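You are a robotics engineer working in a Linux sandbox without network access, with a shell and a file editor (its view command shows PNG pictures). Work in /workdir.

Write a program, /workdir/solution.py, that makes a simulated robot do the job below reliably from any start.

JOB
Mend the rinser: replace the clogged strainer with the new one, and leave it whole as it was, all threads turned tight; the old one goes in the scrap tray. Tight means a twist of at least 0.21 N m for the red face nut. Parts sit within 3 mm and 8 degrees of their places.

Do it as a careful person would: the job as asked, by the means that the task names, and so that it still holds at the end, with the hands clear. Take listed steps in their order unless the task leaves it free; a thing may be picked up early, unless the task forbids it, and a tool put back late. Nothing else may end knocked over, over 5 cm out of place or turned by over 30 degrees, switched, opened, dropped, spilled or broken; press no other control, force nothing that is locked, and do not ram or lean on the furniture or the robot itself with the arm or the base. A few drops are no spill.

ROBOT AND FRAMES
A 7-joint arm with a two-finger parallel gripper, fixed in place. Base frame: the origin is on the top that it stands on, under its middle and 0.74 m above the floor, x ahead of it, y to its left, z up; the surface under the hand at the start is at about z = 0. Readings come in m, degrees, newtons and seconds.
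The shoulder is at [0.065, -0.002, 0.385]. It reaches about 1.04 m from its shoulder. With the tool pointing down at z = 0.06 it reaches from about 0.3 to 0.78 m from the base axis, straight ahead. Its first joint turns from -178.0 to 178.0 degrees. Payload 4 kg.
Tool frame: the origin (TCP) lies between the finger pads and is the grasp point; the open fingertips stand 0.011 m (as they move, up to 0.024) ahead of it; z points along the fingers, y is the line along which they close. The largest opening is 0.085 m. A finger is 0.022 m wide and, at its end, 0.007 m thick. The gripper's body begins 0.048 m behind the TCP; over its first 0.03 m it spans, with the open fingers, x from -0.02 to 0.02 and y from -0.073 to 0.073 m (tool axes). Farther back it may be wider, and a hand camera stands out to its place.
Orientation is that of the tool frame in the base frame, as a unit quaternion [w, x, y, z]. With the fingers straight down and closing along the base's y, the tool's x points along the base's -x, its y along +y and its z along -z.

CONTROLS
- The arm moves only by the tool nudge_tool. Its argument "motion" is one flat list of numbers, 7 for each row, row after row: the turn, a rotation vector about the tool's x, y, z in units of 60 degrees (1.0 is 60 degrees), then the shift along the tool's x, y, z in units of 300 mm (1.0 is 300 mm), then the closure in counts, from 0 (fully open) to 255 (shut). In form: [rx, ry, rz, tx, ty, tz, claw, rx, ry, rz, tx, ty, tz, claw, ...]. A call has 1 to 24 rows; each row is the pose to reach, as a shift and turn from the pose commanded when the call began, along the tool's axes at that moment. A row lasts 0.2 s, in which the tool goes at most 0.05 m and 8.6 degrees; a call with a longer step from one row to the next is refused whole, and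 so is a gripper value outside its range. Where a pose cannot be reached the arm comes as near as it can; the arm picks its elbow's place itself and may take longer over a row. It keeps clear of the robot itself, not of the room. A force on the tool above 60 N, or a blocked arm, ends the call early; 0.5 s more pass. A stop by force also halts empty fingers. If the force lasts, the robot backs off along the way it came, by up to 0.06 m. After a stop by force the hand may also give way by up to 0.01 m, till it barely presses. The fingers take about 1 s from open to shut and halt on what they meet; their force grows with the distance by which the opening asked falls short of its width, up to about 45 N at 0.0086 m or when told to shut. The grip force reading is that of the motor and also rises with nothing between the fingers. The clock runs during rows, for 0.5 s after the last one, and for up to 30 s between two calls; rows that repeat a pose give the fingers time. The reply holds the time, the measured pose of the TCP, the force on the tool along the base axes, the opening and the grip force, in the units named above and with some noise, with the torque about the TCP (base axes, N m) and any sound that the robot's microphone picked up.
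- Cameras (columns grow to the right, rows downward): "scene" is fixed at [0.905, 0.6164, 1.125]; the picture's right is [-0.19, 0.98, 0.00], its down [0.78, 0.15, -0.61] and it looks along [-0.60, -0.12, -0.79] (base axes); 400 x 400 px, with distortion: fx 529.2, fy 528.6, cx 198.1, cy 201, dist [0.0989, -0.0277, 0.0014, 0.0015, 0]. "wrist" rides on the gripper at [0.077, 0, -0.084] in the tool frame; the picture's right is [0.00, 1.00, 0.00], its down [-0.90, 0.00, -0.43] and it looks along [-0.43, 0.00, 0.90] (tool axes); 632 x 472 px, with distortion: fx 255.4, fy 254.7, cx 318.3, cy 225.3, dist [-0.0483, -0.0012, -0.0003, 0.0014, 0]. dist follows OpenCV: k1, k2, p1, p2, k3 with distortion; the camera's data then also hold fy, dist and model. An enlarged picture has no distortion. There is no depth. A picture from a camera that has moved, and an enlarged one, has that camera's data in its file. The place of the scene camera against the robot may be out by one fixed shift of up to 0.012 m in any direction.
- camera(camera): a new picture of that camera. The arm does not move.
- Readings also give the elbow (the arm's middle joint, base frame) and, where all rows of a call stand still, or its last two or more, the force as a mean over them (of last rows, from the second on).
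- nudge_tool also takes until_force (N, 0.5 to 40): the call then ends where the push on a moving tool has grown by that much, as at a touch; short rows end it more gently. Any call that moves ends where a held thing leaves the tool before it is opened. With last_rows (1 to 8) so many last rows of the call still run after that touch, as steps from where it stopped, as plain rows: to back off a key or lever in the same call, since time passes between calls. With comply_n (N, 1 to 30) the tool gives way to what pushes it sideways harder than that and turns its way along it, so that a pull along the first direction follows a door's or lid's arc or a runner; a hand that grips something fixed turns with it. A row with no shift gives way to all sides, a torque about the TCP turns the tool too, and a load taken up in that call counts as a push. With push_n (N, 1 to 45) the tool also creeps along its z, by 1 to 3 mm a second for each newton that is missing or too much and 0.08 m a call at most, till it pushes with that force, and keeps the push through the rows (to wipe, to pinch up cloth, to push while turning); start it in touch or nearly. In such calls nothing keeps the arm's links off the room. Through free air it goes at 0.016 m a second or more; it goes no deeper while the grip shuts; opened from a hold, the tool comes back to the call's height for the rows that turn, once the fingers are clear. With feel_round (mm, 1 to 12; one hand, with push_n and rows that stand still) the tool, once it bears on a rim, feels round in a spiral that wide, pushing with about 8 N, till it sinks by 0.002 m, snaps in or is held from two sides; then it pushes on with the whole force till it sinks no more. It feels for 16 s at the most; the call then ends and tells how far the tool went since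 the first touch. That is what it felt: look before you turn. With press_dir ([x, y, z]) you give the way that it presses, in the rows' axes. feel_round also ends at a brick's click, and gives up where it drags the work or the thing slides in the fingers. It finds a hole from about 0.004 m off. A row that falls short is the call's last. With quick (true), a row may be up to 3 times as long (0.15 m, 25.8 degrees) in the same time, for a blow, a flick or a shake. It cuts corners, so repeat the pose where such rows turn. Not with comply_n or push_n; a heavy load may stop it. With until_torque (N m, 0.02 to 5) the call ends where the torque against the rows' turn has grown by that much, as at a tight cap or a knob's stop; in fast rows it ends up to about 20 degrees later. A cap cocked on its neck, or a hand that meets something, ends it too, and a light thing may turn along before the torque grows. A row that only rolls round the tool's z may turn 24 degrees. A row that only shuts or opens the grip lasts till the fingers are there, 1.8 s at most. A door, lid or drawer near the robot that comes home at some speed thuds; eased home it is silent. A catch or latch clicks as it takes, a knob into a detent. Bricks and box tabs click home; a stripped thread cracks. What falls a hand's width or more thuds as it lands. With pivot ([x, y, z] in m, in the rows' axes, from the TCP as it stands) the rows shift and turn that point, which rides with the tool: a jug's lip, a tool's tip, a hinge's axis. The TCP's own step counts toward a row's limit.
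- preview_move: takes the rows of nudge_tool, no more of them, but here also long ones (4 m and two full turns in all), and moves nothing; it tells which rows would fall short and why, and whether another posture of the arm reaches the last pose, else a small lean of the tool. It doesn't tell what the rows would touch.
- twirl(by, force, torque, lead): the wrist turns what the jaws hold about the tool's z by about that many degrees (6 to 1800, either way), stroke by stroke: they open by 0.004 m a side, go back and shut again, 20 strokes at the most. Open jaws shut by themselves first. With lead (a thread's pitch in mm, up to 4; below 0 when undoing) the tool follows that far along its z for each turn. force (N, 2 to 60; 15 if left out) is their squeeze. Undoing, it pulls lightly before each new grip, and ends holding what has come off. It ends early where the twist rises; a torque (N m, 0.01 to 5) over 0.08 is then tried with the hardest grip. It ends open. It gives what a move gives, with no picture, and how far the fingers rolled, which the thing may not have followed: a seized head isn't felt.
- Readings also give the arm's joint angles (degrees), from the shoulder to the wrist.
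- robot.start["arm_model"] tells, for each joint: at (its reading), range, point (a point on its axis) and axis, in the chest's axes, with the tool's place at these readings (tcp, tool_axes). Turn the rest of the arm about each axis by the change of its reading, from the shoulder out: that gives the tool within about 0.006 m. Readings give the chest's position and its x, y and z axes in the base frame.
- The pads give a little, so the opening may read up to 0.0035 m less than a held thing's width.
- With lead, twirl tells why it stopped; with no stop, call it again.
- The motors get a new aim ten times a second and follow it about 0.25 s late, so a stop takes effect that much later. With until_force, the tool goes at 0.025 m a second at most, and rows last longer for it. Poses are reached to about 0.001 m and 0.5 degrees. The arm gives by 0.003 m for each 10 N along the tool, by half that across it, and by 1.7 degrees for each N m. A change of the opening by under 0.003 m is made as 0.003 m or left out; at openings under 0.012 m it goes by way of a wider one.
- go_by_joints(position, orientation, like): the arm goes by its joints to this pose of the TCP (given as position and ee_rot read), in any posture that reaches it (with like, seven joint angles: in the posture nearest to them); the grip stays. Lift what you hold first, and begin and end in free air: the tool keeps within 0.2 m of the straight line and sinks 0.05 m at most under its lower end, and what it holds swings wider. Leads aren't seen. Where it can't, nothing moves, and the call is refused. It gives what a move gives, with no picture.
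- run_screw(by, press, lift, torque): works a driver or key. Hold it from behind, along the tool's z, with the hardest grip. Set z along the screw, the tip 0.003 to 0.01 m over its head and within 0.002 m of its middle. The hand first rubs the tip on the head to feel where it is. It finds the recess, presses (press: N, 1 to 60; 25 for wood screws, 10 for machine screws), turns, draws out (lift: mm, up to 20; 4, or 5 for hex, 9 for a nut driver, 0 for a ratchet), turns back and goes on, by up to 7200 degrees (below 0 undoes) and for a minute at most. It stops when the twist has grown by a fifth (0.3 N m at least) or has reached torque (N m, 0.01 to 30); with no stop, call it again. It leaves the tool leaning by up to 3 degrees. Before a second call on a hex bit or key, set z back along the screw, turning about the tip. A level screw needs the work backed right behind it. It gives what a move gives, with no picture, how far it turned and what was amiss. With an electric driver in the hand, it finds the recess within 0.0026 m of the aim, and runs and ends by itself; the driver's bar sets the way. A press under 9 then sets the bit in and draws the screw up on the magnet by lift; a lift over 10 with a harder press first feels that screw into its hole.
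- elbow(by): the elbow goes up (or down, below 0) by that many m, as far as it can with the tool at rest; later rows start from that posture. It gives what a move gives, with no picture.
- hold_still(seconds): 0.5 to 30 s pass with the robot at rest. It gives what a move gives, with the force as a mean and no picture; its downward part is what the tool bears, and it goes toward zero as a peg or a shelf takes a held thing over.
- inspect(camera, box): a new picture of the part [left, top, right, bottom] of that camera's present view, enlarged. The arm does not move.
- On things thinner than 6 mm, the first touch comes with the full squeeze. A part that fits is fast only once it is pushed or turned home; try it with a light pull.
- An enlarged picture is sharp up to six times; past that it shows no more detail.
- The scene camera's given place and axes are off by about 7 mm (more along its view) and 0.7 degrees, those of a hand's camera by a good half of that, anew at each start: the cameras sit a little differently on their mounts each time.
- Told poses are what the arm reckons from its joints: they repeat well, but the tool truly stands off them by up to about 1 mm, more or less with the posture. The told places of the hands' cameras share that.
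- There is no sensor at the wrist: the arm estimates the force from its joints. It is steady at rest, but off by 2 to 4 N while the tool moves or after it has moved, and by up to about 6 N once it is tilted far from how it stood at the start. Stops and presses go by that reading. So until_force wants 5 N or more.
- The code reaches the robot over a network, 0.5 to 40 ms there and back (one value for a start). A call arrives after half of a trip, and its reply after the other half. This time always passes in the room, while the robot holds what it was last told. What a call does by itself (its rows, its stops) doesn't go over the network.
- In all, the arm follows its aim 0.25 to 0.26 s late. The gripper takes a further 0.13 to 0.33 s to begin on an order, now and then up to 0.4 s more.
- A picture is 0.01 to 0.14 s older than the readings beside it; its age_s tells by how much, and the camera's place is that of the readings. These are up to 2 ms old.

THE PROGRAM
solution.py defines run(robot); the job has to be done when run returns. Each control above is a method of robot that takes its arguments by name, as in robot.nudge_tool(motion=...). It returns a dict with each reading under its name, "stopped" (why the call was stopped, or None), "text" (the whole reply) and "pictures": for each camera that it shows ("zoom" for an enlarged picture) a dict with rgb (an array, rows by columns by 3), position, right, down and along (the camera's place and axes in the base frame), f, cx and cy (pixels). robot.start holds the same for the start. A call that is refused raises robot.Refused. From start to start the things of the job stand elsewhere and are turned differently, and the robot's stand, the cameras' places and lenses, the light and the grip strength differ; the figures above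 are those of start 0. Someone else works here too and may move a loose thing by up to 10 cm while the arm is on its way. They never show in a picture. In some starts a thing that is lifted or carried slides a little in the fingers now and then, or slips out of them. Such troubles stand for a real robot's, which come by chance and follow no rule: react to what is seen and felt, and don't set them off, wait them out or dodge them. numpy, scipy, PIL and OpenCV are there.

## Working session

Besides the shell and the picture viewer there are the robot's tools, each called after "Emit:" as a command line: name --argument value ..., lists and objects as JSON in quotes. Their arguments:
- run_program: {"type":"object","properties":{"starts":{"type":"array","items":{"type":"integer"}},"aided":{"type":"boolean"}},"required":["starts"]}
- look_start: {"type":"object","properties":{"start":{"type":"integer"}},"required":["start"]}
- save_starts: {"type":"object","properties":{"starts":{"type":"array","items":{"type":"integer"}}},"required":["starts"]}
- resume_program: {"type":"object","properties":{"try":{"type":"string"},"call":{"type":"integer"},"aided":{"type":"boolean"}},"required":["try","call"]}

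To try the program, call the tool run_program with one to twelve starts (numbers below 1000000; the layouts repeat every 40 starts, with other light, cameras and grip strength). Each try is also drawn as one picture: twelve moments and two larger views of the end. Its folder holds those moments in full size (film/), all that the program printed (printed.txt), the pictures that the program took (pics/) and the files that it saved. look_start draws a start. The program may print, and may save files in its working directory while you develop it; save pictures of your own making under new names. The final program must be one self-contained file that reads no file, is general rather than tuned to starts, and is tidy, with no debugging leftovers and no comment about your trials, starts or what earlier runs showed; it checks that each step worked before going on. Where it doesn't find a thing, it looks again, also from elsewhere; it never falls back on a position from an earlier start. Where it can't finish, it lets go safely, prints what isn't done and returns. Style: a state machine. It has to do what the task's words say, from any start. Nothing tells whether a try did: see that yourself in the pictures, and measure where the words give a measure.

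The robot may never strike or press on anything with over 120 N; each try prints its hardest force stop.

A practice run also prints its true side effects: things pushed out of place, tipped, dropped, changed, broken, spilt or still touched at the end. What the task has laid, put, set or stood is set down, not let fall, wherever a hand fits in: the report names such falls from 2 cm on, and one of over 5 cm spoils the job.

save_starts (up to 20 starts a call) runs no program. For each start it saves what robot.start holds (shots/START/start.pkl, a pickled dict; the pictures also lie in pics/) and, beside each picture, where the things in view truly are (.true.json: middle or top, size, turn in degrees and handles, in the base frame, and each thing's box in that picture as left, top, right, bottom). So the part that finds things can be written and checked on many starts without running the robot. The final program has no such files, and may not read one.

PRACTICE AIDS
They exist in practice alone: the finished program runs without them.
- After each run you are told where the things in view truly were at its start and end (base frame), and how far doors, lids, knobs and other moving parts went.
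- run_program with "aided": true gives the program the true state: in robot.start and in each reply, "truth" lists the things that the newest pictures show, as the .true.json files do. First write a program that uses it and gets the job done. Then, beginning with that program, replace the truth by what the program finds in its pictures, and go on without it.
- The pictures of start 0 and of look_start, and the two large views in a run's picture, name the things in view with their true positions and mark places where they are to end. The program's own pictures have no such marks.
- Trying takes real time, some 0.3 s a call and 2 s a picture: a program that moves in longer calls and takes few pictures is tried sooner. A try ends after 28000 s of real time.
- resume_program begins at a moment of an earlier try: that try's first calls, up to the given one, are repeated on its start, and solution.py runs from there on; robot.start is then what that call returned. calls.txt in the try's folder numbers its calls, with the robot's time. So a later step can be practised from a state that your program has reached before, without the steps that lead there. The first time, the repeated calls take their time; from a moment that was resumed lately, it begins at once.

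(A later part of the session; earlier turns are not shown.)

```bash
cd /workdir && ls && wc -l src/* dev/* tools/* && cat src/a_head.py src/b_view.py
```

```text
dev
pics
runs
shots
solution.py
src
start0
tools
view
   63 src/a_head.py
  127 src/b_view.py
  202 src/d_arm.py
   57 dev/base0.py
   33 dev/spy.py
   19 tools/col.py
   13 tools/geo.py
   13 tools/lib.py
   12 tools/mont.py
   17 tools/survey.py
   10 tools/t1.py
  566 total
"""Mend the rinser: swap its clogged strainer for the new one and tighten it up again.

The rinser is a stack on an upright threaded stem: strainer, bumper ring, spray face, face nut.
Lengths are in metres and angles in degrees, in the robot's base frame unless said otherwise.
"""
from copy import copy
from dataclasses import dataclass

import cv2
import numpy as np
from scipy.optimize import least_squares
from scipy.spatial.transform import Rotation

UP = np.array([0.0, 0.0, 1.0])


@dataclass(frozen=True)
class Part:
    """A round part. Its place is the middle of its foot; heights count from there."""
    name: str
    colour: str
    width: float
    height: float
    seat: float      # height of its foot on the closed rinser
    tips: float      # height to which the fingertips come down its side
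    outline: tuple   # (radius, height) circles that span the patch of its colour


NUT = Part("face nut", "red", 0.028, 0.017, 0.136, 0.0045,
           ((0.0138, 0.0052), (0.0138, 0.0162), (0.0132, 0.017)))
FACE = Part("spray face", "white", 0.045, 0.013, 0.123, 0.0048,
            ((0.0225, 0.0), (0.0225, 0.013)))
RING = Part("bumper ring", "blue", 0.058, 0.021, 0.105, 0.004,
            ((0.028, 0.0), (0.029, 0.001), (0.029, 0.020), (0.028, 0.021)))
OLD = Part("clogged strainer", "brown", 0.034, 0.014, 0.105, 0.0025,
           ((0.017, 0.0005), (0.017, 0.0135), (0.0165, 0.014)))
NEW = Part("new strainer", "green", 0.034, 0.014, 0.105, 0.0025,
           ((0.017, 0.012), (0.017, 0.0135), (0.0165, 0.014)))


def unit(v):
    return v / np.linalg.norm(v, axis=-1, keepdims=True)


def turn(vector):
    """Rotation matrix of a rotation vector given in degrees."""
    return Rotation.from_rotvec(np.array(vector, float), degrees=True).as_matrix()


def heading(angle):
    return np.array([np.cos(np.radians(angle)), np.sin(np.radians(angle)), 0.0])


def at_height(place, z):
    return np.array([place[0], place[1], z], float)


def circles(place, axis, outline, count=48):
    """Points on coaxial (radius, height) circles about an axis through a place."""
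    first = unit(np.cross(axis, [1.0, 0, 0] if abs(axis[0]) < 0.9 else [0, 1.0, 0]))
    angles = np.linspace(0, 2 * np.pi, count, endpoint=False)[:, None]
    round_ = np.cos(angles) * first + np.sin(angles) * np.cross(axis, first)
    return np.vstack([place + height * axis + radius * round_ for radius, height in outline])


# ---------------------------------------------------------------- pictures

class Camera:
    """A camera's lens and place. Its axes are the columns right, down and along."""

    def __init__(self, picture):
        self.position = np.array(picture["position"], float)
        axes = np.array([picture["right"], picture["down"], picture["along"]], float).T
        self.axes = Rotation.from_matrix(axes).as_matrix()
        self.f = picture["f"]
        self.lens = np.array([[self.f, 0, picture["cx"]], [0, picture.get("fy", self.f), picture["cy"]], [0, 0, 1]])
        self.dist = np.array(picture.get("dist", np.zeros(5)), float)
        self.size = np.array(np.shape(picture["rgb"])[1::-1])

    def placed(self, position, axes):
        other = copy(self)
        other.position, other.axes = position, axes
        return other

    def corrected(self, error):
        """The same with a mounting error (shift, then turn, in its own axes) put right."""
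        return self.placed(self.position + self.axes @ error[:3], self.axes @ turn(error[3:]))

    def pixels(self, points):
        local = (np.atleast_2d(points) - self.position) @ self.axes
        flat = local[:, :2] / np.maximum(local[:, 2:], 1e-3)
        if self.dist.any():
            k1, k2, p1, p2, k3 = self.dist
            x, y = np.clip(flat, -1.7, 1.7).T
            rr = x * x + y * y
            gain = 1 + rr * (k1 + rr * (k2 + rr * k3))
            flat = np.stack([x * gain + 2 * p1 * x * y + p2 * (rr + 2 * x * x),
                             y * gain + 2 * p2 * x * y + p1 * (rr + 2 * y * y)], axis=1)
        return flat * self.lens[[0, 1], [0, 1]] + self.lens[:2, 2]

    def rays(self, pixels):
        flat = cv2.undistortPoints(np.array(pixels, float).reshape(-1, 1, 2), self.lens, self.dist).reshape(-1, 2)
        return unit(np.c_[flat, np.ones(len(flat))] @ self.axes.T)

    def on_level(self, pixels, z):
        """Where the pixels' rays meet the level z."""
        rays = self.rays(pixels)
        return self.position + rays * (z - self.position[2]) / np.minimum(rays[:, 2:], -1e-3)

    def shows(self, pixels, border=0):
        return np.all((pixels >= border) & (pixels <= self.size - 1 - border), axis=-1)


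class View(Camera):
    """A picture, with its colours freed from the camera's colour cast."""

    def __init__(self, picture, cast=None):
        super().__init__(picture)
        self.rgb = np.asarray(picture["rgb"], np.float32)
        self.grey = self.rgb.mean(axis=2)
        logs = np.log(cv2.GaussianBlur(self.rgb, (0, 0), 0.6) + 8)
        chroma = logs[..., [0, 2]] - logs[..., [1]]
        self.cast = np.median(chroma[self.grey > 50], axis=0) if cast is None else cast
        self.redness, self.blueness = np.moveaxis(chroma - self.cast, 2, 0)

    def sample(self, image, pixels):
        grid = np.asarray(pixels, np.float32).reshape(-1, 1, 2)
        values = cv2.remap(image, grid, None, cv2.INTER_LINEAR, borderMode=cv2.BORDER_REPLICATE)
        return values.reshape(np.shape(pixels)[:-1] + image.shape[2:])

    def mask(self, colour):
        r, b = self.redness, self.blueness
        if colour == "red":
            return (r > 0.55) & (b > -0.5)
        if colour == "blue":
            return (b > 0.2) & (b - r > 0.45)
        if colour == "green":
            return (r < -0.3) & (b < -0.12)
        if colour == "yellow":
            return (b < -0.75) & (r > -0.05) & (r < 0.55)
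        if colour == "brown":
            return (r - b > 0.45) & (r > 0.05) & (r < 0.6) & (b < -0.2) & (b > -0.95)
        return (abs(r) < 0.15) & (abs(b) < 0.15) & (self.grey > 60)

    def blobs(self, colour, least=6):
        """Pixel lists of the connected patches of a colour."""
        count, labels, stats, _ = cv2.connectedComponentsWithStats(self.mask(colour).astype(np.uint8))
        return [np.argwhere(labels == i)[:, ::-1].astype(float)
                for i in range(1, count) if stats[i, cv2.CC_STAT_AREA] >= least]

    def stencil(self, points):
        """Mask of the convex hull of some points."""
        canvas = np.zeros(self.grey.shape, np.uint8)
        corners = np.clip(self.pixels(points), -5000, 5000)
        cv2.fillConvexPoly(canvas, cv2.convexHull(np.round(corners * 16).astype(np.int32)), 1, shift=4)
        return canvas > 0


def body(part, place, axis=UP):
    return circles(place, axis, ((part.width / 2, 0.0), (part.width / 2, part.height)))


def overlap(seen, expected, window):
    return (seen & expected & window).sum() / max(((seen | expected) & window).sum(), 1)


def spot_rinsers(view):
    """(likeness, place) of what looks like the closed rinser, the best first."""
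    found = []
    red, blue = view.mask("red"), view.mask("blue")
    for blob in view.blobs("red", 12):
        place = at_height(view.on_level(blob.mean(axis=0), NUT.seat + 0.011)[0], 0)
        nut, face, ring = (view.stencil(circles(place + p.seat * UP, UP, p.outline)) for p in (NUT, FACE, RING))
        face &= ~view.stencil(circles(place + RING.seat * UP, UP, RING.outline[:1])) | view.stencil(
            circles(place + RING.seat * UP, UP, ((FACE.width / 2, RING.height), (FACE.width / 2, 0.031))))
        window = view.stencil(circles(place, UP, ((0.038, 0.108), (0.038, 0.15))))
        found.append((overlap(red, nut, window) * overlap(blue, ring & ~face & ~nut, window), place))
    return sorted(found, key=lambda item: -item[0])


def spot_parts(view, part):
    """(likeness, place) of what looks like the part standing on the table, the best first."""
    found = []
    mask = view.mask(part.colour)
    middle = (part.outline[0][1] + part.outline[-1][1]) / 2
    for blob in view.blobs(part.colour, 12):
        place = at_height(view.on_level(blob.mean(axis=0), middle)[0], 0)
        window = view.stencil(circles(place, UP, ((0.8 * part.width, 0), (0.8 * part.width, part.height))))
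        found.append((overlap(mask, view.stencil(circles(place, UP, part.outline)), window), place))
    return sorted(found, key=lambda item: -item[0])
```

```bash
cd /workdir && cat src/d_arm.py dev/spy.py tools/lib.py tools/mont.py
```

```text
# ---------------------------------------------------------------- the arm

SHOULDER = np.array([0.06, 0.0, 0.385])   # on the axis of the first joint
WRIST_BACK = 0.31                         # from the TCP to the wrist's middle
REACH = (0.29, 0.718)                     # usable distances from the shoulder to the wrist
FINGERS_DOWN = np.diag([1.0, -1.0, -1.0])
FULL_OPENING = 0.085
MOST_ROWS = 24


def azimuth(place):
    return np.degrees(np.arctan2(place[1] - SHOULDER[1], place[0] - SHOULDER[0]))


def radius(place):
    return np.hypot(place[0] - SHOULDER[0], place[1] - SHOULDER[1])


def wrapped(angle):
    return (angle + 180) % 360 - 180


def tips_ahead(opening):
    """How far the fingertips stand ahead of the TCP: the fingers swing on parallel links."""
    return np.sqrt(0.0575 ** 2 - (opening / 2 - 0.0055) ** 2) - 0.033


@dataclass(frozen=True, eq=False)
class Pose:
    """A pose of the tool; its axes are the columns x, y, z."""
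    place: np.ndarray
    axes: np.ndarray

    @staticmethod
    def of(place, spin, lean=(0.0, 0.0, 0.0)):
        """Fingers down, the camera turned by spin from the outward side, then leaned by a rotation vector."""
        return Pose(np.array(place, float), turn(lean) @ turn((azimuth(place) + spin) * UP) @ FINGERS_DOWN)

    @property
    def lean(self):
        axis = np.cross(-UP, self.axes[:, 2])
        sine = np.linalg.norm(axis)
        return axis * np.degrees(np.arctan2(sine, -self.axes[2, 2])) / max(sine, 1e-9)

    @property
    def spin(self):
        x = turn(-self.lean) @ self.axes[:, 0]
        return wrapped(np.degrees(np.arctan2(x[1], x[0])) - azimuth(self.place))

    def shifted(self, shift):
        return Pose(self.place + shift, self.axes)

    def at(self, z):
        return Pose(at_height(self.place, z), self.axes)

    def to_base(self, points):
        return self.place + points @ self.axes.T

    def to_tool(self, points):
        return (points - self.place) @ self.axes

    def in_reach(self):
        span = np.linalg.norm(self.place - WRIST_BACK * self.axes[:, 2] - SHOULDER)
        return REACH[0] <= span <= REACH[1]


def sweep(start, end, step=0.035, angle=8.0, start_spin=None):
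    """Poses from start to end that go round the arm's axis and never twist the wrist past its stop."""
    def polar(pose, spin):
        return np.array([radius(pose.place), azimuth(pose.place), pose.place[2], spin, *pose.lean])

    first, last = polar(start, start.spin if start_spin is None else start_spin), polar(end, end.spin)
    change = last - first
    length = np.linalg.norm([change[0], np.radians(change[1]) * max(first[0], last[0]), change[2]])
    turning = abs(change[1] + change[3]) + np.linalg.norm(change[4:])
    count = int(np.ceil(max(length / step, turning / angle, 1e-6)))
    poses = []
    for share in np.arange(1, count + 1) / count:
        r, towards, z, spin, *lean = first + share * change
        poses.append(Pose.of(at_height(SHOULDER + r * heading(towards), z), spin, lean))
    return poses


class Arm:
    """The robot's arm, hand and cameras. It keeps both the commanded pose (aim) and the measured one."""

    def __init__(self, robot):
        self.robot = robot
        self.read(robot.start)
        self.aim = self.pose
        self.claw = 0.0
        self.first_views = {name: View(picture) for name, picture in robot.start["pictures"].items()}
        self.errors = {name: np.zeros(6) for name in self.first_views}
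        wrist = self.first_views["wrist"]
        self.mount = Pose(self.pose.to_tool(wrist.position), self.pose.axes.T @ wrist.axes)

    def read(self, reply):
        w, x, y, z = reply["ee_rot"]
        self.pose = Pose(np.array(reply["position"], float), Rotation.from_quat([x, y, z, w]).as_matrix())
        self.force = np.array(reply["wrist_force"], float)
        self.twist = -np.dot(reply["ft_torque"], self.pose.axes[:, 2])
        self.opening = reply["opening"]
        self.joints = reply["joint angles"]
        self.stopped = reply["stopped"]

    @property
    def spin(self):
        """The commanded spin, unwrapped to the side on which the last joint stands."""
        return self.joints[6] + wrapped(self.aim.spin - self.joints[6])

    def rows(self, poses):
        motion, before = [], np.zeros(3)
        for pose in poses:
            vector = Rotation.from_matrix(self.aim.axes.T @ pose.axes).as_rotvec(degrees=True)
            if np.linalg.norm(vector - before) > 180:
                vector = vector - 360 * unit(vector)
            before = vector
            motion += [*(vector / 60), *(self.aim.to_tool(pose.place) / 0.3), self.claw]
        return [float(value) for value in motion]

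    def can_follow(self, poses):
        picks = np.unique(np.linspace(0, len(poses) - 1, MOST_ROWS).round().astype(int))
        try:
            reply = self.robot.preview_move(motion=self.rows([poses[i] for i in picks]))
        except self.robot.Refused:
            return False
        return "fall short" not in reply["text"]

    def follow(self, poses, rest=0, **options):
        """Run through the poses and rest some rows at the last. False if the arm was stopped or fell short."""
        poses = list(poses) + [poses[-1]] * rest
        for first in range(0, len(poses), MOST_ROWS):
            batch = poses[first:first + MOST_ROWS]
            reply = self.robot.nudge_tool(motion=self.rows(batch), **options)
            self.read(reply)
            if self.stopped or "out of reach" in reply["text"]:
                self.aim = self.pose
                return False
            self.aim = self.pose if "push_n" in options else batch[-1]
        return True

    def move(self, pose, step=0.035, rest=0, **options):
        return self.follow(sweep(self.aim, pose, step, start_spin=self.spin), rest, **options)

    def roll(self, angle, advance=0.0, rate=20.0, **options):
        """Turn about the tool's z (above 0 does a thread up) and advance along it."""
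        count = int(np.ceil(abs(angle) / rate))
        return self.follow([Pose(self.aim.place + share * advance * self.aim.axes[:, 2],
                                 self.aim.axes @ turn(share * angle * UP))
                            for share in np.arange(1, count + 1) / count], **options)

    def by_joints(self, pose, swivel=0.0):
        x, y, z, w = Rotation.from_matrix(pose.axes).as_quat()
        like = [azimuth(pose.place) + swivel / 2, 45, swivel, 70, -swivel, 65, pose.spin]
        try:
            reply = self.robot.go_by_joints(position=pose.place.tolist(), orientation=[w, x, y, z], like=like)
        except self.robot.Refused:
            return False
        self.read(reply)
        self.aim = self.pose if self.stopped else pose
        return not self.stopped

    def level_elbow(self):
        """Bring the elbow to its highest, from where it can swing to both sides."""
        if abs(self.joints[2]) > 8:
            self.read(self.robot.elbow(by=0.3))

    def set_opening(self, opening):
        """Choose the opening that the coming rows ask for."""
        self.claw = float(np.clip(255 * (1 - opening / FULL_OPENING), 0, 255))

    def grip(self, opening=0.0):
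        self.set_opening(opening)
        self.follow([self.aim])

    def wait(self, seconds=0.5):
        self.read(self.robot.hold_still(seconds=seconds))

    def camera(self, name, pose=None):
        """Where a camera is, or would be with the tool at a pose."""
        camera = self.first_views[name]
        if name == "wrist":
            pose = pose or self.pose
            camera = camera.placed(pose.to_base(self.mount.place), pose.axes @ self.mount.axes)
        return camera.corrected(self.errors[name])

    def look(self, name="wrist"):
        picture = self.robot.camera(camera=name)["pictures"][name]
        return View(picture, self.first_views[name].cast).corrected(self.errors[name])

    def zoom(self, place, extent, name="wrist"):
        """An enlarged picture that shows all within extent of a place."""
        camera = self.camera(name)
        corners = camera.pixels(place + extent * np.vstack([camera.axes.T[:2], -camera.axes.T[:2]]))
        share = np.clip((np.ptp(corners, axis=0) / camera.size).max(), 1 / 6, 1.0)
        half = share * camera.size / 2
        middle = np.clip((corners.min(axis=0) + corners.max(axis=0)) / 2, half, camera.size - half)
        box = np.round(np.r_[middle - half, middle + half]).astype(int).tolist()
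        picture = self.robot.inspect(camera=name, box=box)["pictures"]["zoom"]
        return View(picture, self.first_views[name].cast).corrected(self.errors[name])


# ---- development wrapper: logs every call
KNOWN=('clock','position','ee_rot','wrist_force','ft_torque','opening','grasp_force','joint angles','elbow','chest position','chest axes',"joints allow a turn about the tool's z of",'truth','mean force')
np.set_printoptions(precision=4,suppress=True,linewidth=200)
def log(*a):
    with open('log.txt','a') as f: print(*a,file=f)
_print=print
class Spy:
    def __init__(s,robot): s._r=robot; s.start=robot.start; s.Refused=robot.Refused; s.n=0; s.pics=0; s.truth=robot.start.get('truth')
    def __getattr__(s,name):
        f=getattr(s._r,name)
        def call(**kw):
            s.n+=1
            try: r=f(**kw)
            except s.Refused as e:
                log(f'#{s.n} {name} REFUSED {e}'); raise
            if r.get('truth'): s.truth=r['truth']
            o={k:v for k,v in kw.items() if k not in('motion','position','orientation','like')}
            if name in('camera','inspect'):
                s.pics+=1
                t=' '.join(f"{t['name'].split()[-2][:3]}{t['centre']}/{t['tilt']}".replace(' ','') for t in r.get('truth') or [] if 'centre' in t and t['name'].split()[0] in('red','blue','white','new','clogged'))
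                log(f'#{s.n} pic{s.pics} {name} {kw["camera"]} {t}')
            elif name=='preview_move': log(f'#{s.n} preview',r['text'][:140])
            else:
                w,x,y,z=r['ee_rot']; P=Pose(np.array(r['position']),Rotation.from_quat([x,y,z,w]).as_matrix()); j=r['joint angles']
                snd=[l[:150] for l in r['text'].split('\n') if l.split(':')[0] not in KNOWN and not l.startswith('stop')]
                log(f"#{s.n} {name[:5]}{len(kw.get('motion',[]))//7 or ''} {o or ''} t={r['clock']} {P.place} sp={P.spin:.0f} ln={np.round(P.lean[:2],1)} F={r['wrist_force']} Tz={r['ft_torque'][2]} op={r['opening']} gf={r['grasp_force']:.0f} j3={j[2]:.0f} j7={j[6]:.0f} {('STOP '+r['stopped'][8:90]) if r['stopped'] else ''} {snd or ''}")
            return r
        return call
def true_of(spy,name):
    for t in spy.truth or []:
        if t['name']==name and 'centre' in t: return t
import glob, json, pickle, os, sys
for f in sorted(glob.glob('/workdir/src/[a-y]_*.py')): exec(compile(open(f).read(),f,'exec'),globals())
np.set_printoptions(precision=4,suppress=True,linewidth=170)
def shot(s): return pickle.load(open(f'/workdir/shots/{s}/start.pkl','rb'))
def truth(s):
    th={}
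    for c in ('scene','wrist'):
        for t in json.load(open(f'/workdir/shots/{s}/pics/000_{c}.true.json'))['things']:
            if 'centre' in t: th[t['name']]=t
    return th
def load(f):
    f=f.replace('.png','').replace('.json','')
    p=json.load(open(f+'.json')); p['rgb']=cv2.imread(f+'.png')[...,::-1].copy(); return p
import sys, cv2, numpy as np
out=sys.argv[1]; cols=int(sys.argv[2]); sc=float(sys.argv[3]); fs=sys.argv[4:]
ims=[cv2.imread(f) for f in fs]
h=max(i.shape[0] for i in ims); w=max(i.shape[1] for i in ims)
t=[]
for f,i in zip(fs,ims):
    c=np.zeros((h,w,3),np.uint8); c[:i.shape[0],:i.shape[1]]=i
    c=cv2.resize(c,None,fx=sc,fy=sc,interpolation=cv2.INTER_AREA if sc<1 else cv2.INTER_CUBIC)
    p=f.split('/'); lab=(p[1][:14]+' ' if len(p)>2 else '')+p[-1][:-4]
    cv2.putText(c,lab,(4,14),0,0.45,(0,0,0),3);cv2.putText(c,lab,(4,14),0,0.45,(0,255,255),1); t.append(c)
while len(t)%cols: t.append(np.zeros_like(t[0]))
cv2.imwrite(out,np.vstack([np.hstack(t[i:i+cols]) for i in range(0,len(t),cols)]))
```

```bash
cd /workdir && cat solution.py | sed -n '/^def run/,$p' | head -80; cut -c1-260 runs/014_start0/log.txt | head -70; ls runs/014_start0/pics | head -50
```

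```text
def run(robot):
    robot=Spy(robot); arm=Arm(robot)
    c=spot_rinsers(arm.first_views['scene'])[0][1]
    out=heading(azimuth(c))
    side=1 if arm.spin>0 else -1
    p=at_height(SHOULDER+out*min(radius(c)-.03,.6),.33)
    goal=Pose.of(p,100*side)
    path=sweep(arm.aim,goal,start_spin=arm.spin)
    if arm.can_follow(path): arm.follow(path)
    else: arm.by_joints(goal)
    c=spot_rinsers(arm.look())[0][1]; out=heading(azimuth(c))
    for k,spin in enumerate((120*side,0,-120*side)):
        for back in ((.06,.01) if k%2==0 else (.01,.06)):
            arm.move(Pose.of(at_height(c-back*out,.25),spin),rest=1)
            arm.look(); arm.zoom(at_height(c,.132),.036)
        if spin==0: arm.level_elbow()
    for spin in (-120*side,0,120*side):
        arm.move(Pose.of(at_height(c,.19),spin),rest=1); arm.zoom(at_height(c,.135),.032)
    arm.zoom(arm.pose.place+.1*UP,.13,'scene')
    t=np.array(true_of(robot,'red face nut')['centre'])
    arm.set_opening(.045); arm.move(Pose.of(at_height(t,.1635),0),rest=1); arm.zoom(at_height(c,.147),.02); arm.grip()
    arm.wait()
    for i in range(5): arm.roll(6,rate=2); 
    arm.grip(.045)
#1 preview every row is in reach
#2 nudge6  t=1.8 [0.2306 0.5732 0.3301] sp=100 ln=[-0.3  0.1] F=[0.2, -0.2, 2.6] Tz=0.07 op=0.0852 gf=0 j3=-6 j7=98  
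#3 pic1 camera wrist new[0.27,0.727,0.007]/0 bum[0.254,0.594,0.116]/0 spr[0.254,0.594,0.129]/0 fac[0.254,0.594,0.144]/0
#4 nudge4  t=3.2 [0.2332 0.5305 0.25  ] sp=120 ln=[0.1 0.2] F=[-0.6, -0.4, 1.4] Tz=0.07 op=0.0852 gf=0 j3=-10 j7=115  
#5 pic2 camera wrist new[0.27,0.727,0.007]/0 bum[0.254,0.594,0.116]/0 spr[0.254,0.594,0.129]/0 fac[0.254,0.594,0.144]/0
#6 pic3 inspect wrist new[0.27,0.727,0.007]/0 bum[0.254,0.594,0.116]/0 spr[0.254,0.594,0.129]/0 fac[0.254,0.594,0.144]/0
#7 nudge3  t=4.4 [0.2484 0.5784 0.2495] sp=120 ln=[-0.   0.2] F=[-1.0, -0.7, 2.3] Tz=0.06 op=0.0852 gf=0 j3=-10 j7=115  
#8 pic4 camera wrist new[0.27,0.727,0.007]/0 bum[0.254,0.594,0.116]/0 spr[0.254,0.594,0.129]/0 fac[0.254,0.594,0.144]/0
#9 pic5 inspect wrist new[0.27,0.727,0.007]/0 bum[0.254,0.594,0.116]/0 spr[0.254,0.594,0.129]/0 fac[0.254,0.594,0.144]/0
#10 nudge16  t=8.2 [0.2487 0.5789 0.2503] sp=-0 ln=[-0.1  0.1] F=[0.1, -0.7, 1.1] Tz=-0.05 op=0.0852 gf=0 j3=18 j7=9  
#11 pic6 camera wrist new[0.27,0.727,0.007]/0 bum[0.254,0.594,0.116]/0 spr[0.254,0.594,0.129]/0 fac[0.254,0.594,0.144]/0
#12 pic7 inspect wrist new[0.27,0.727,0.007]/0 bum[0.254,0.594,0.116]/0 spr[0.254,0.594,0.129]/0 fac[0.254,0.594,0.144]/0
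#13 nudge3  t=9.5 [0.2336 0.5307 0.2501] sp=-0 ln=[0.  0.2] F=[0.8, 1.7, 0.8] Tz=-0.09 op=0.0852 gf=0 j3=19 j7=11  
#14 pic8 camera wrist new[0.27,0.727,0.007]/0 bum[0.254,0.594,0.116]/0 spr[0.254,0.594,0.129]/0 fac[0.254,0.594,0.144]/0
#15 pic9 inspect wrist new[0.27,0.727,0.007]/0 bum[0.254,0.594,0.116]/0 spr[0.254,0.594,0.129]/0 fac[0.254,0.594,0.144]/0 clo[0.254,0.594,0.112]/0
#16 elbow {'by': 0.3} t=10.4 [0.2338 0.5307 0.2499] sp=-0 ln=[-0.1  0.1] F=[0.8, 1.8, 0.8] Tz=-0.09 op=0.0852 gf=0 j3=19 j7=10  ['out of reach, approached as far as the arm can: row 1']
#17 nudge17  t=14.3 [0.2331 0.5308 0.2503] sp=-120 ln=[ 0.1 -0.2] F=[-0.6, -0.6, 1.4] Tz=0.26 op=0.0852 gf=0 j3=48 j7=-95  
#18 pic10 camera wrist new[0.27,0.727,0.007]/0 bum[0.254,0.594,0.116]/0 spr[0.254,0.594,0.129]/0 fac[0.254,0.594,0.144]/0 clo[0.254,0.594,0.112]/0
#19 pic11 inspect wrist new[0.27,0.727,0.007]/0 bum[0.254,0.594,0.116]/0 spr[0.254,0.594,0.129]/0 fac[0.254,0.594,0.144]/0
#20 nudge3  t=15.6 [0.2493 0.5783 0.2492] sp=-120 ln=[-0.  -0.1] F=[0.1, -0.3, 1.8] Tz=0.06 op=0.0852 gf=0 j3=46 j7=-98  
#21 pic12 camera wrist new[0.27,0.727,0.007]/0 bum[0.254,0.594,0.116]/0 spr[0.254,0.594,0.129]/0 fac[0.254,0.594,0.144]/0
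#22 pic13 inspect wrist new[0.27,0.727,0.007]/0 bum[0.254,0.594,0.116]/0 spr[0.254,0.594,0.129]/0 fac[0.254,0.594,0.144]/0
#23 nudge3  t=16.8 [0.2519 0.5879 0.1896] sp=-120 ln=[-0.  -0.1] F=[-0.2, 0.1, 1.8] Tz=0.08 op=0.0852 gf=0 j3=45 j7=-97  
#24 pic14 inspect wrist new[0.27,0.727,0.007]/0 bum[0.254,0.594,0.116]/0 spr[0.254,0.594,0.129]/0 fac[0.254,0.594,0.144]/0
#25 nudge16  t=20.6 [0.2521 0.5883 0.1902] sp=0 ln=[-0.2 -0.1] F=[-0.4, -0.4, 0.8] Tz=0.06 op=0.0852 gf=0 j3=19 j7=10  
#26 pic15 inspect wrist new[0.27,0.727,0.007]/0 bum[0.254,0.594,0.116]/0 spr[0.254,0.594,0.129]/0 fac[0.254,0.594,0.144]/0
#27 nudge16  t=24.3 [0.2522 0.5883 0.1896] sp=120 ln=[ 0. -0.] F=[-0.1, -0.9, 1.9] Tz=-0.04 op=0.0852 gf=0 j3=-9 j7=115  
#28 pic16 inspect wrist new[0.27,0.727,0.007]/0 bum[0.254,0.594,0.116]/0 spr[0.254,0.594,0.129]/0 fac[0.254,0.594,0.144]/0
#29 pic17 inspect scene new[0.27,0.727,0.007]/0 bum[0.254,0.594,0.116]/0 spr[0.254,0.594,0.129]/0 fac[0.254,0.594,0.144]/0
#30 nudge17  t=28.4 [0.2544 0.5937 0.1639] sp=-0 ln=[ 0. -0.] F=[-0.5, 0.8, 0.7] Tz=0.05 op=0.0451 gf=0 j3=18 j7=10  
#31 pic18 inspect wrist new[0.27,0.727,0.007]/0 bum[0.254,0.594,0.116]/0 spr[0.254,0.594,0.129]/0 fac[0.254,0.594,0.144]/0
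#32 nudge1  t=29.9 [0.2546 0.5937 0.1641] sp=-0 ln=[ 0. -0.] F=[-0.1, 0.5, 1.3] Tz=0.04 op=0.0281 gf=45 j3=18 j7=10  
#33 hold_ {'seconds': 0.5} t=31.0 [0.2546 0.5937 0.1641] sp=-0 ln=[ 0. -0.] F=[0.1, 0.6, 1.3] Tz=0.07 op=0.0281 gf=45 j3=18 j7=10  
#34 nudge3  t=32.1 [0.2546 0.5936 0.164 ] sp=-6 ln=[0.1 0.1] F=[0.5, 0.2, 1.0] Tz=0.29 op=0.0281 gf=45 j3=21 j7=6  
#35 nudge3  t=33.2 [0.2546 0.5938 0.164 ] sp=-12 ln=[0.1 0.1] F=[0.5, 0.1, 0.9] Tz=0.37 op=0.0281 gf=45 j3=22 j7=1  
#36 nudge3  t=34.4 [0.2548 0.594  0.164 ] sp=-18 ln=[0.1 0.1] F=[0.4, 0.4, 1.5] Tz=0.17 op=0.0271 gf=45 j3=23 j7=-5  
#37 nudge3  t=35.5 [0.2545 0.5936 0.164 ] sp=-23 ln=[ 0.  -0.1] F=[1.1, -2.6, 1.9] Tz=0.32 op=0.0271 gf=45 j3=24 j7=-10  
#38 nudge3  t=36.6 [0.2546 0.5938 0.164 ] sp=-29 ln=[ 0.  -0.1] F=[1.2, -1.4, 3.2] Tz=0.45 op=0.0271 gf=45 j3=26 j7=-15  
#39 nudge1  t=37.8 [0.2544 0.594  0.1639] sp=-30 ln=[ 0.  -0.1] F=[0.1, 0.0, 2.1] Tz=0.08 op=0.0451 gf=0 j3=26 j7=-16  
000_scene.json
000_scene.png
000_wrist.json
000_wrist.png
003_wrist.json
003_wrist.png
005_wrist.json
005_wrist.png
006_zoom.json
006_zoom.png
008_wrist.json
008_wrist.png
009_zoom.json
009_zoom.png
012_wrist.json
012_wrist.png
013_zoom.json
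013_zoom.png
015_wrist.json
015_wrist.png
016_zoom.json
016_zoom.png
020_wrist.json
020_wrist.png
021_zoom.json
021_zoom.png
023_wrist.json
023_wrist.png
024_zoom.json
024_zoom.png
026_zoom.json
026_zoom.png
029_zoom.json
029_zoom.png
031_zoom.json
031_zoom.png
032_zoom.json
032_zoom.png
035_zoom.json
035_zoom.png
```

```bash
cd /workdir && for s in 1 2 5 18 26 30 36; do echo == $s; tail -8 runs/014_start$s/log.txt | cut -c1-200 | sed 's/\[0\.[0-9 .-]*\] sp/sp/'; done; python3 tools/mont.py view/m.png 4 0.62 runs/014_start0/pics/0{03_wrist,05_wrist,06_zoom,12_wrist,13_zoom,20_wrist,21_zoom,26_zoom,29_zoom,31_zoom,32_zoom,35_zoom}.png
```

```text
== 1
#32 nudge1  t=30.3 sp=0 ln=[-0.2  0. ] F=[0.1, 0.2, -0.5] Tz=0.13 op=0.0279 gf=37 j3=19 j7=8  
#33 hold_ {'seconds': 0.5} t=31.3 sp=0 ln=[-0.2  0. ] F=[0.1, 0.3, -0.6] Tz=0.14 op=0.0279 gf=38 j3=19 j7=8  
#34 nudge3  t=32.4 sp=-6 ln=[-0.2  0. ] F=[1.6, 0.7, -0.3] Tz=0.25 op=0.0279 gf=38 j3=20 j7=3  
#35 nudge3  t=33.5 sp=-12 ln=[-0.1  0.2] F=[2.4, 1.4, -1.4] Tz=0.09 op=0.0279 gf=37 j3=21 j7=-3  
#36 nudge3  t=34.6 sp=-17 ln=[-0.1  0.2] F=[1.3, 1.1, -1.2] Tz=0.37 op=0.0279 gf=38 j3=22 j7=-8  
#37 nudge3  t=35.8 sp=-23 ln=[-0.1  0.1] F=[1.7, 1.2, -0.5] Tz=0.31 op=0.0279 gf=38 j3=23 j7=-14  
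#38 nudge3  t=36.9 sp=-29 ln=[-0.   0.1] F=[1.7, 0.4, 0.2] Tz=0.28 op=0.0276 gf=38 j3=24 j7=-20  
#39 nudge1  t=38.2 sp=-30 ln=[-0.   0.1] F=[1.6, 0.0, 0.1] Tz=0.04 op=0.0456 gf=0 j3=24 j7=-20  
== 2
#31 nudge1  t=30.7 [ 0.1136 -0.5229  0.1634] sp=-0 ln=[0.2 0.1] F=[1.4, -1.3, 2.0] Tz=-0.05 op=0.0276 gf=38 j3=3 j7=2  
#32 hold_ {'seconds': 0.5} t=31.8 [ 0.1137 -0.5229  0.1634] sp=-0 ln=[0.2 0. ] F=[1.9, -1.2, 1.6] Tz=-0.07 op=0.0276 gf=38 j3=3 j7=2  
#33 nudge3  t=32.9 [ 0.1136 -0.5224  0.1634] sp=-5 ln=[ 0.3 -0.3] F=[3.2, 0.0, -0.2] Tz=0.1 op=0.0272 gf=38 j3=5 j7=-2  
#34 nudge3  t=34.1 [ 0.1137 -0.5224  0.1634] sp=-11 ln=[ 0.2 -0.3] F=[1.4, 0.2, -1.1] Tz=0.18 op=0.0272 gf=38 j3=6 j7=-6  
#35 nudge3  t=35.2 [ 0.1137 -0.5226  0.1634] sp=-17 ln=[ 0.1 -0.3] F=[1.0, -1.4, -1.1] Tz=0.4 op=0.0272 gf=38 j3=8 j7=-11  
#36 nudge3  t=36.3 [ 0.1138 -0.5225  0.1634] sp=-23 ln=[ 0.1 -0.2] F=[2.3, -0.5, -1.2] Tz=0.38 op=0.0272 gf=38 j3=10 j7=-16  
#37 nudge3  t=37.5 [ 0.1137 -0.5225  0.1634] sp=-29 ln=[-0.1 -0.3] F=[3.0, -2.3, 0.0] Tz=0.55 op=0.0272 gf=38 j3=11 j7=-20  
#38 nudge1  t=38.8 [ 0.1126 -0.5223  0.1633] sp=-30 ln=[-0.1 -0.1] F=[-0.5, -0.7, -1.1] Tz=-0.01 op=0.0452 gf=0 j3=12 j7=-21  
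== 5
#32 nudge1  t=30.0 sp=-0 ln=[0.  0.2] F=[0.0, 0.5, 1.3] Tz=0.16 op=0.0281 gf=42 j3=21 j7=10  
#33 hold_ {'seconds': 0.5} t=31.0 sp=-0 ln=[0.  0.2] F=[0.0, 0.8, 1.0] Tz=0.19 op=0.0281 gf=42 j3=21 j7=10  
#34 nudge3  t=32.1 sp=-6 ln=[0.  0.2] F=[1.0, 0.4, 0.1] Tz=0.22 op=0.0281 gf=42 j3=22 j7=5  
#35 nudge3  t=33.3 sp=-12 ln=[0.1 0.1] F=[2.9, 1.2, 1.3] Tz=0.35 op=0.0281 gf=41 j3=24 j7=0  
#36 nudge3  t=34.4 sp=-18 ln=[0.1 0.1] F=[0.6, 1.3, 0.0] Tz=0.47 op=0.0281 gf=42 j3=25 j7=-6  
#37 nudge3  t=35.5 sp=-23 ln=[ 0.3 -0. ] F=[-1.5, 0.3, 0.0] Tz=0.29 op=0.0276 gf=42 j3=26 j7=-11  
#38 nudge3  t=36.7 sp=-29 ln=[ 0.3 -0.1] F=[0.9, 1.5, -0.1] Tz=0.53 op=0.0271 gf=42 j3=27 j7=-16  
#39 nudge1  t=37.8 sp=-30 ln=[ 0.3 -0.1] F=[0.5, 1.4, 0.4] Tz=0.23 op=0.0453 gf=0 j3=27 j7=-17  
== 18
#32 nudge1  t=29.7 sp=0 ln=[0.1 0.1] F=[0.3, 0.4, 1.3] Tz=0.09 op=0.0281 gf=44 j3=-14 j7=-6  
#33 hold_ {'seconds': 0.5} t=30.7 sp=0 ln=[0.1 0.1] F=[0.2, 0.7, 1.3] Tz=0.09 op=0.0281 gf=43 j3=-14 j7=-6  
#34 nudge3  t=31.8 sp=-6 ln=[0.1 0.1] F=[1.3, 0.9, 3.4] Tz=0.21 op=0.0281 gf=44 j3=-12 j7=-11  
#35 nudge3  t=33.0 sp=-12 ln=[0.1 0.1] F=[1.3, 2.0, -1.3] Tz=0.29 op=0.0275 gf=44 j3=-11 j7=-17  
#36 nudge3  t=34.0 sp=-17 ln=[0.2 0.1] F=[2.1, 1.5, -0.6] Tz=0.37 op=0.0273 gf=44 j3=-10 j7=-22  
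#37 nudge3  t=35.2 sp=-23 ln=[0.2 0.1] F=[2.9, 1.1, 0.3] Tz=0.39 op=0.0267 gf=44 j3=-9 j7=-27  
#38 nudge3  t=36.3 sp=-29 ln=[ 0.1 -0. ] F=[2.3, 0.0, -0.8] Tz=0.57 op=0.0273 gf=44 j3=-7 j7=-33  
#39 nudge1  t=37.4 sp=-30 ln=[ 0.1 -0. ] F=[0.7, 1.1, -1.8] Tz=0.16 op=0.0452 gf=0 j3=-7 j7=-33  
== 26
#32 nudge1  t=32.4 sp=0 ln=[0.1 0.1] F=[2.4, -0.3, 0.2] Tz=0.16 op=0.0281 gf=42 j3=-5 j7=-1  
#33 hold_ {'seconds': 0.5} t=33.4 sp=0 ln=[0.1 0.1] F=[2.9, -0.2, 0.1] Tz=0.2 op=0.0281 gf=42 j3=-5 j7=-1  
#34 nudge3  t=34.5 sp=-6 ln=[ 0.1 -0.1] F=[0.9, 0.6, 1.3] Tz=0.27 op=0.0281 gf=42 j3=-4 j7=-7  
#35 nudge3  t=35.7 sp=-12 ln=[ 0.1 -0.1] F=[0.6, 1.6, -2.0] Tz=0.52 op=0.0281 gf=42 j3=-3 j7=-12  
#36 nudge3  t=36.8 sp=-18 ln=[ 0.1 -0.1] F=[1.0, -2.3, -0.6] Tz=0.29 op=0.0275 gf=41 j3=-2 j7=-18  
#37 nudge3  t=38.0 sp=-24 ln=[0.1 0. ] F=[-1.4, -0.4, -0.1] Tz=0.38 op=0.0273 gf=42 j3=-1 j7=-24  
#38 nudge3  t=39.1 sp=-29 ln=[0.1 0. ] F=[-2.1, 0.1, -1.8] Tz=0.52 op=0.0273 gf=42 j3=0 j7=-29  
#39 nudge1  t=40.4 sp=-30 ln=[0.1 0. ] F=[-0.9, 1.3, -1.8] Tz=0.09 op=0.0452 gf=0 j3=0 j7=-30  
== 30
#32 nudge1  t=32.9 sp=-0 ln=[-0.1 -0.1] F=[-2.2, 3.2, 1.8] Tz=-0.06 op=0.0278 gf=44 j3=-15 j7=-13  
#33 hold_ {'seconds': 0.5} t=34.0 sp=-0 ln=[-0.2 -0.1] F=[-1.1, 2.8, 0.1] Tz=-0.17 op=0.0278 gf=45 j3=-15 j7=-13  
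#34 nudge3  t=35.1 sp=-6 ln=[ 0.1 -0.1] F=[-0.8, 3.3, 2.6] Tz=0.11 op=0.0274 gf=44 j3=-14 j7=-17  
#35 nudge3  t=36.2 sp=-12 ln=[ 0.2 -0. ] F=[-1.5, 3.4, 0.6] Tz=0.33 op=0.0274 gf=45 j3=-12 j7=-21  
#36 nudge3  t=37.3 sp=-17 ln=[0.3 0.2] F=[-1.7, 2.1, 0.8] Tz=0.38 op=0.0274 gf=44 j3=-10 j7=-26  
#37 nudge3  t=38.4 sp=-23 ln=[0.  0.2] F=[-0.7, 4.0, 1.2] Tz=0.35 op=0.0266 gf=45 j3=-8 j7=-30  
#38 nudge3  t=39.6 sp=-29 ln=[ 0.2 -0. ] F=[0.0, 1.5, 0.7] Tz=0.41 op=0.0274 gf=45 j3=-7 j7=-35  
#39 nudge1  t=40.7 sp=-30 ln=[-0.2  0.2] F=[-0.3, -1.1, 0.0] Tz=0.02 op=0.0448 gf=0 j3=-6 j7=-36  
== 36
#32 nudge1  t=29.8 sp=0 ln=[-0.   0.1] F=[1.2, -1.3, 3.4] Tz=-0.01 op=0.0275 gf=35 j3=15 j7=10  
#33 hold_ {'seconds': 0.5} t=30.8 sp=0 ln=[-0.   0.1] F=[1.4, -1.7, 3.5] Tz=-0.02 op=0.0275 gf=35 j3=15 j7=10  
#34 nudge3  t=31.9 sp=-5 ln=[-0.1 -0. ] F=[3.7, -1.4, 0.4] Tz=0.12 op=0.0275 gf=35 j3=16 j7=5  
#35 nudge3  t=33.0 sp=-11 ln=[-0.2 -0.1] F=[0.7, -2.1, -0.3] Tz=0.27 op=0.0275 gf=35 j3=18 j7=-0  
#36 nudge3  t=34.2 sp=-17 ln=[-0.2  0.2] F=[-0.3, -1.6, 1.2] Tz=0.47 op=0.0273 gf=35 j3=20 j7=-5  
#37 nudge3  t=35.3 sp=-23 ln=[-0.2 -0. ] F=[1.8, -3.1, 0.5] Tz=0.51 op=0.0273 gf=34 j3=22 j7=-10  
#38 nudge3  t=36.4 sp=-29 ln=[-0.2  0. ] F=[-0.3, 0.2, 1.5] Tz=0.54 op=0.0273 gf=35 j3=23 j7=-15  
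#39 nudge1  t=37.7 sp=-30 ln=[-0.2  0. ] F=[-0.6, 0.6, 1.9] Tz=0.08 op=0.0451 gf=0 j3=23 j7=-15  
```

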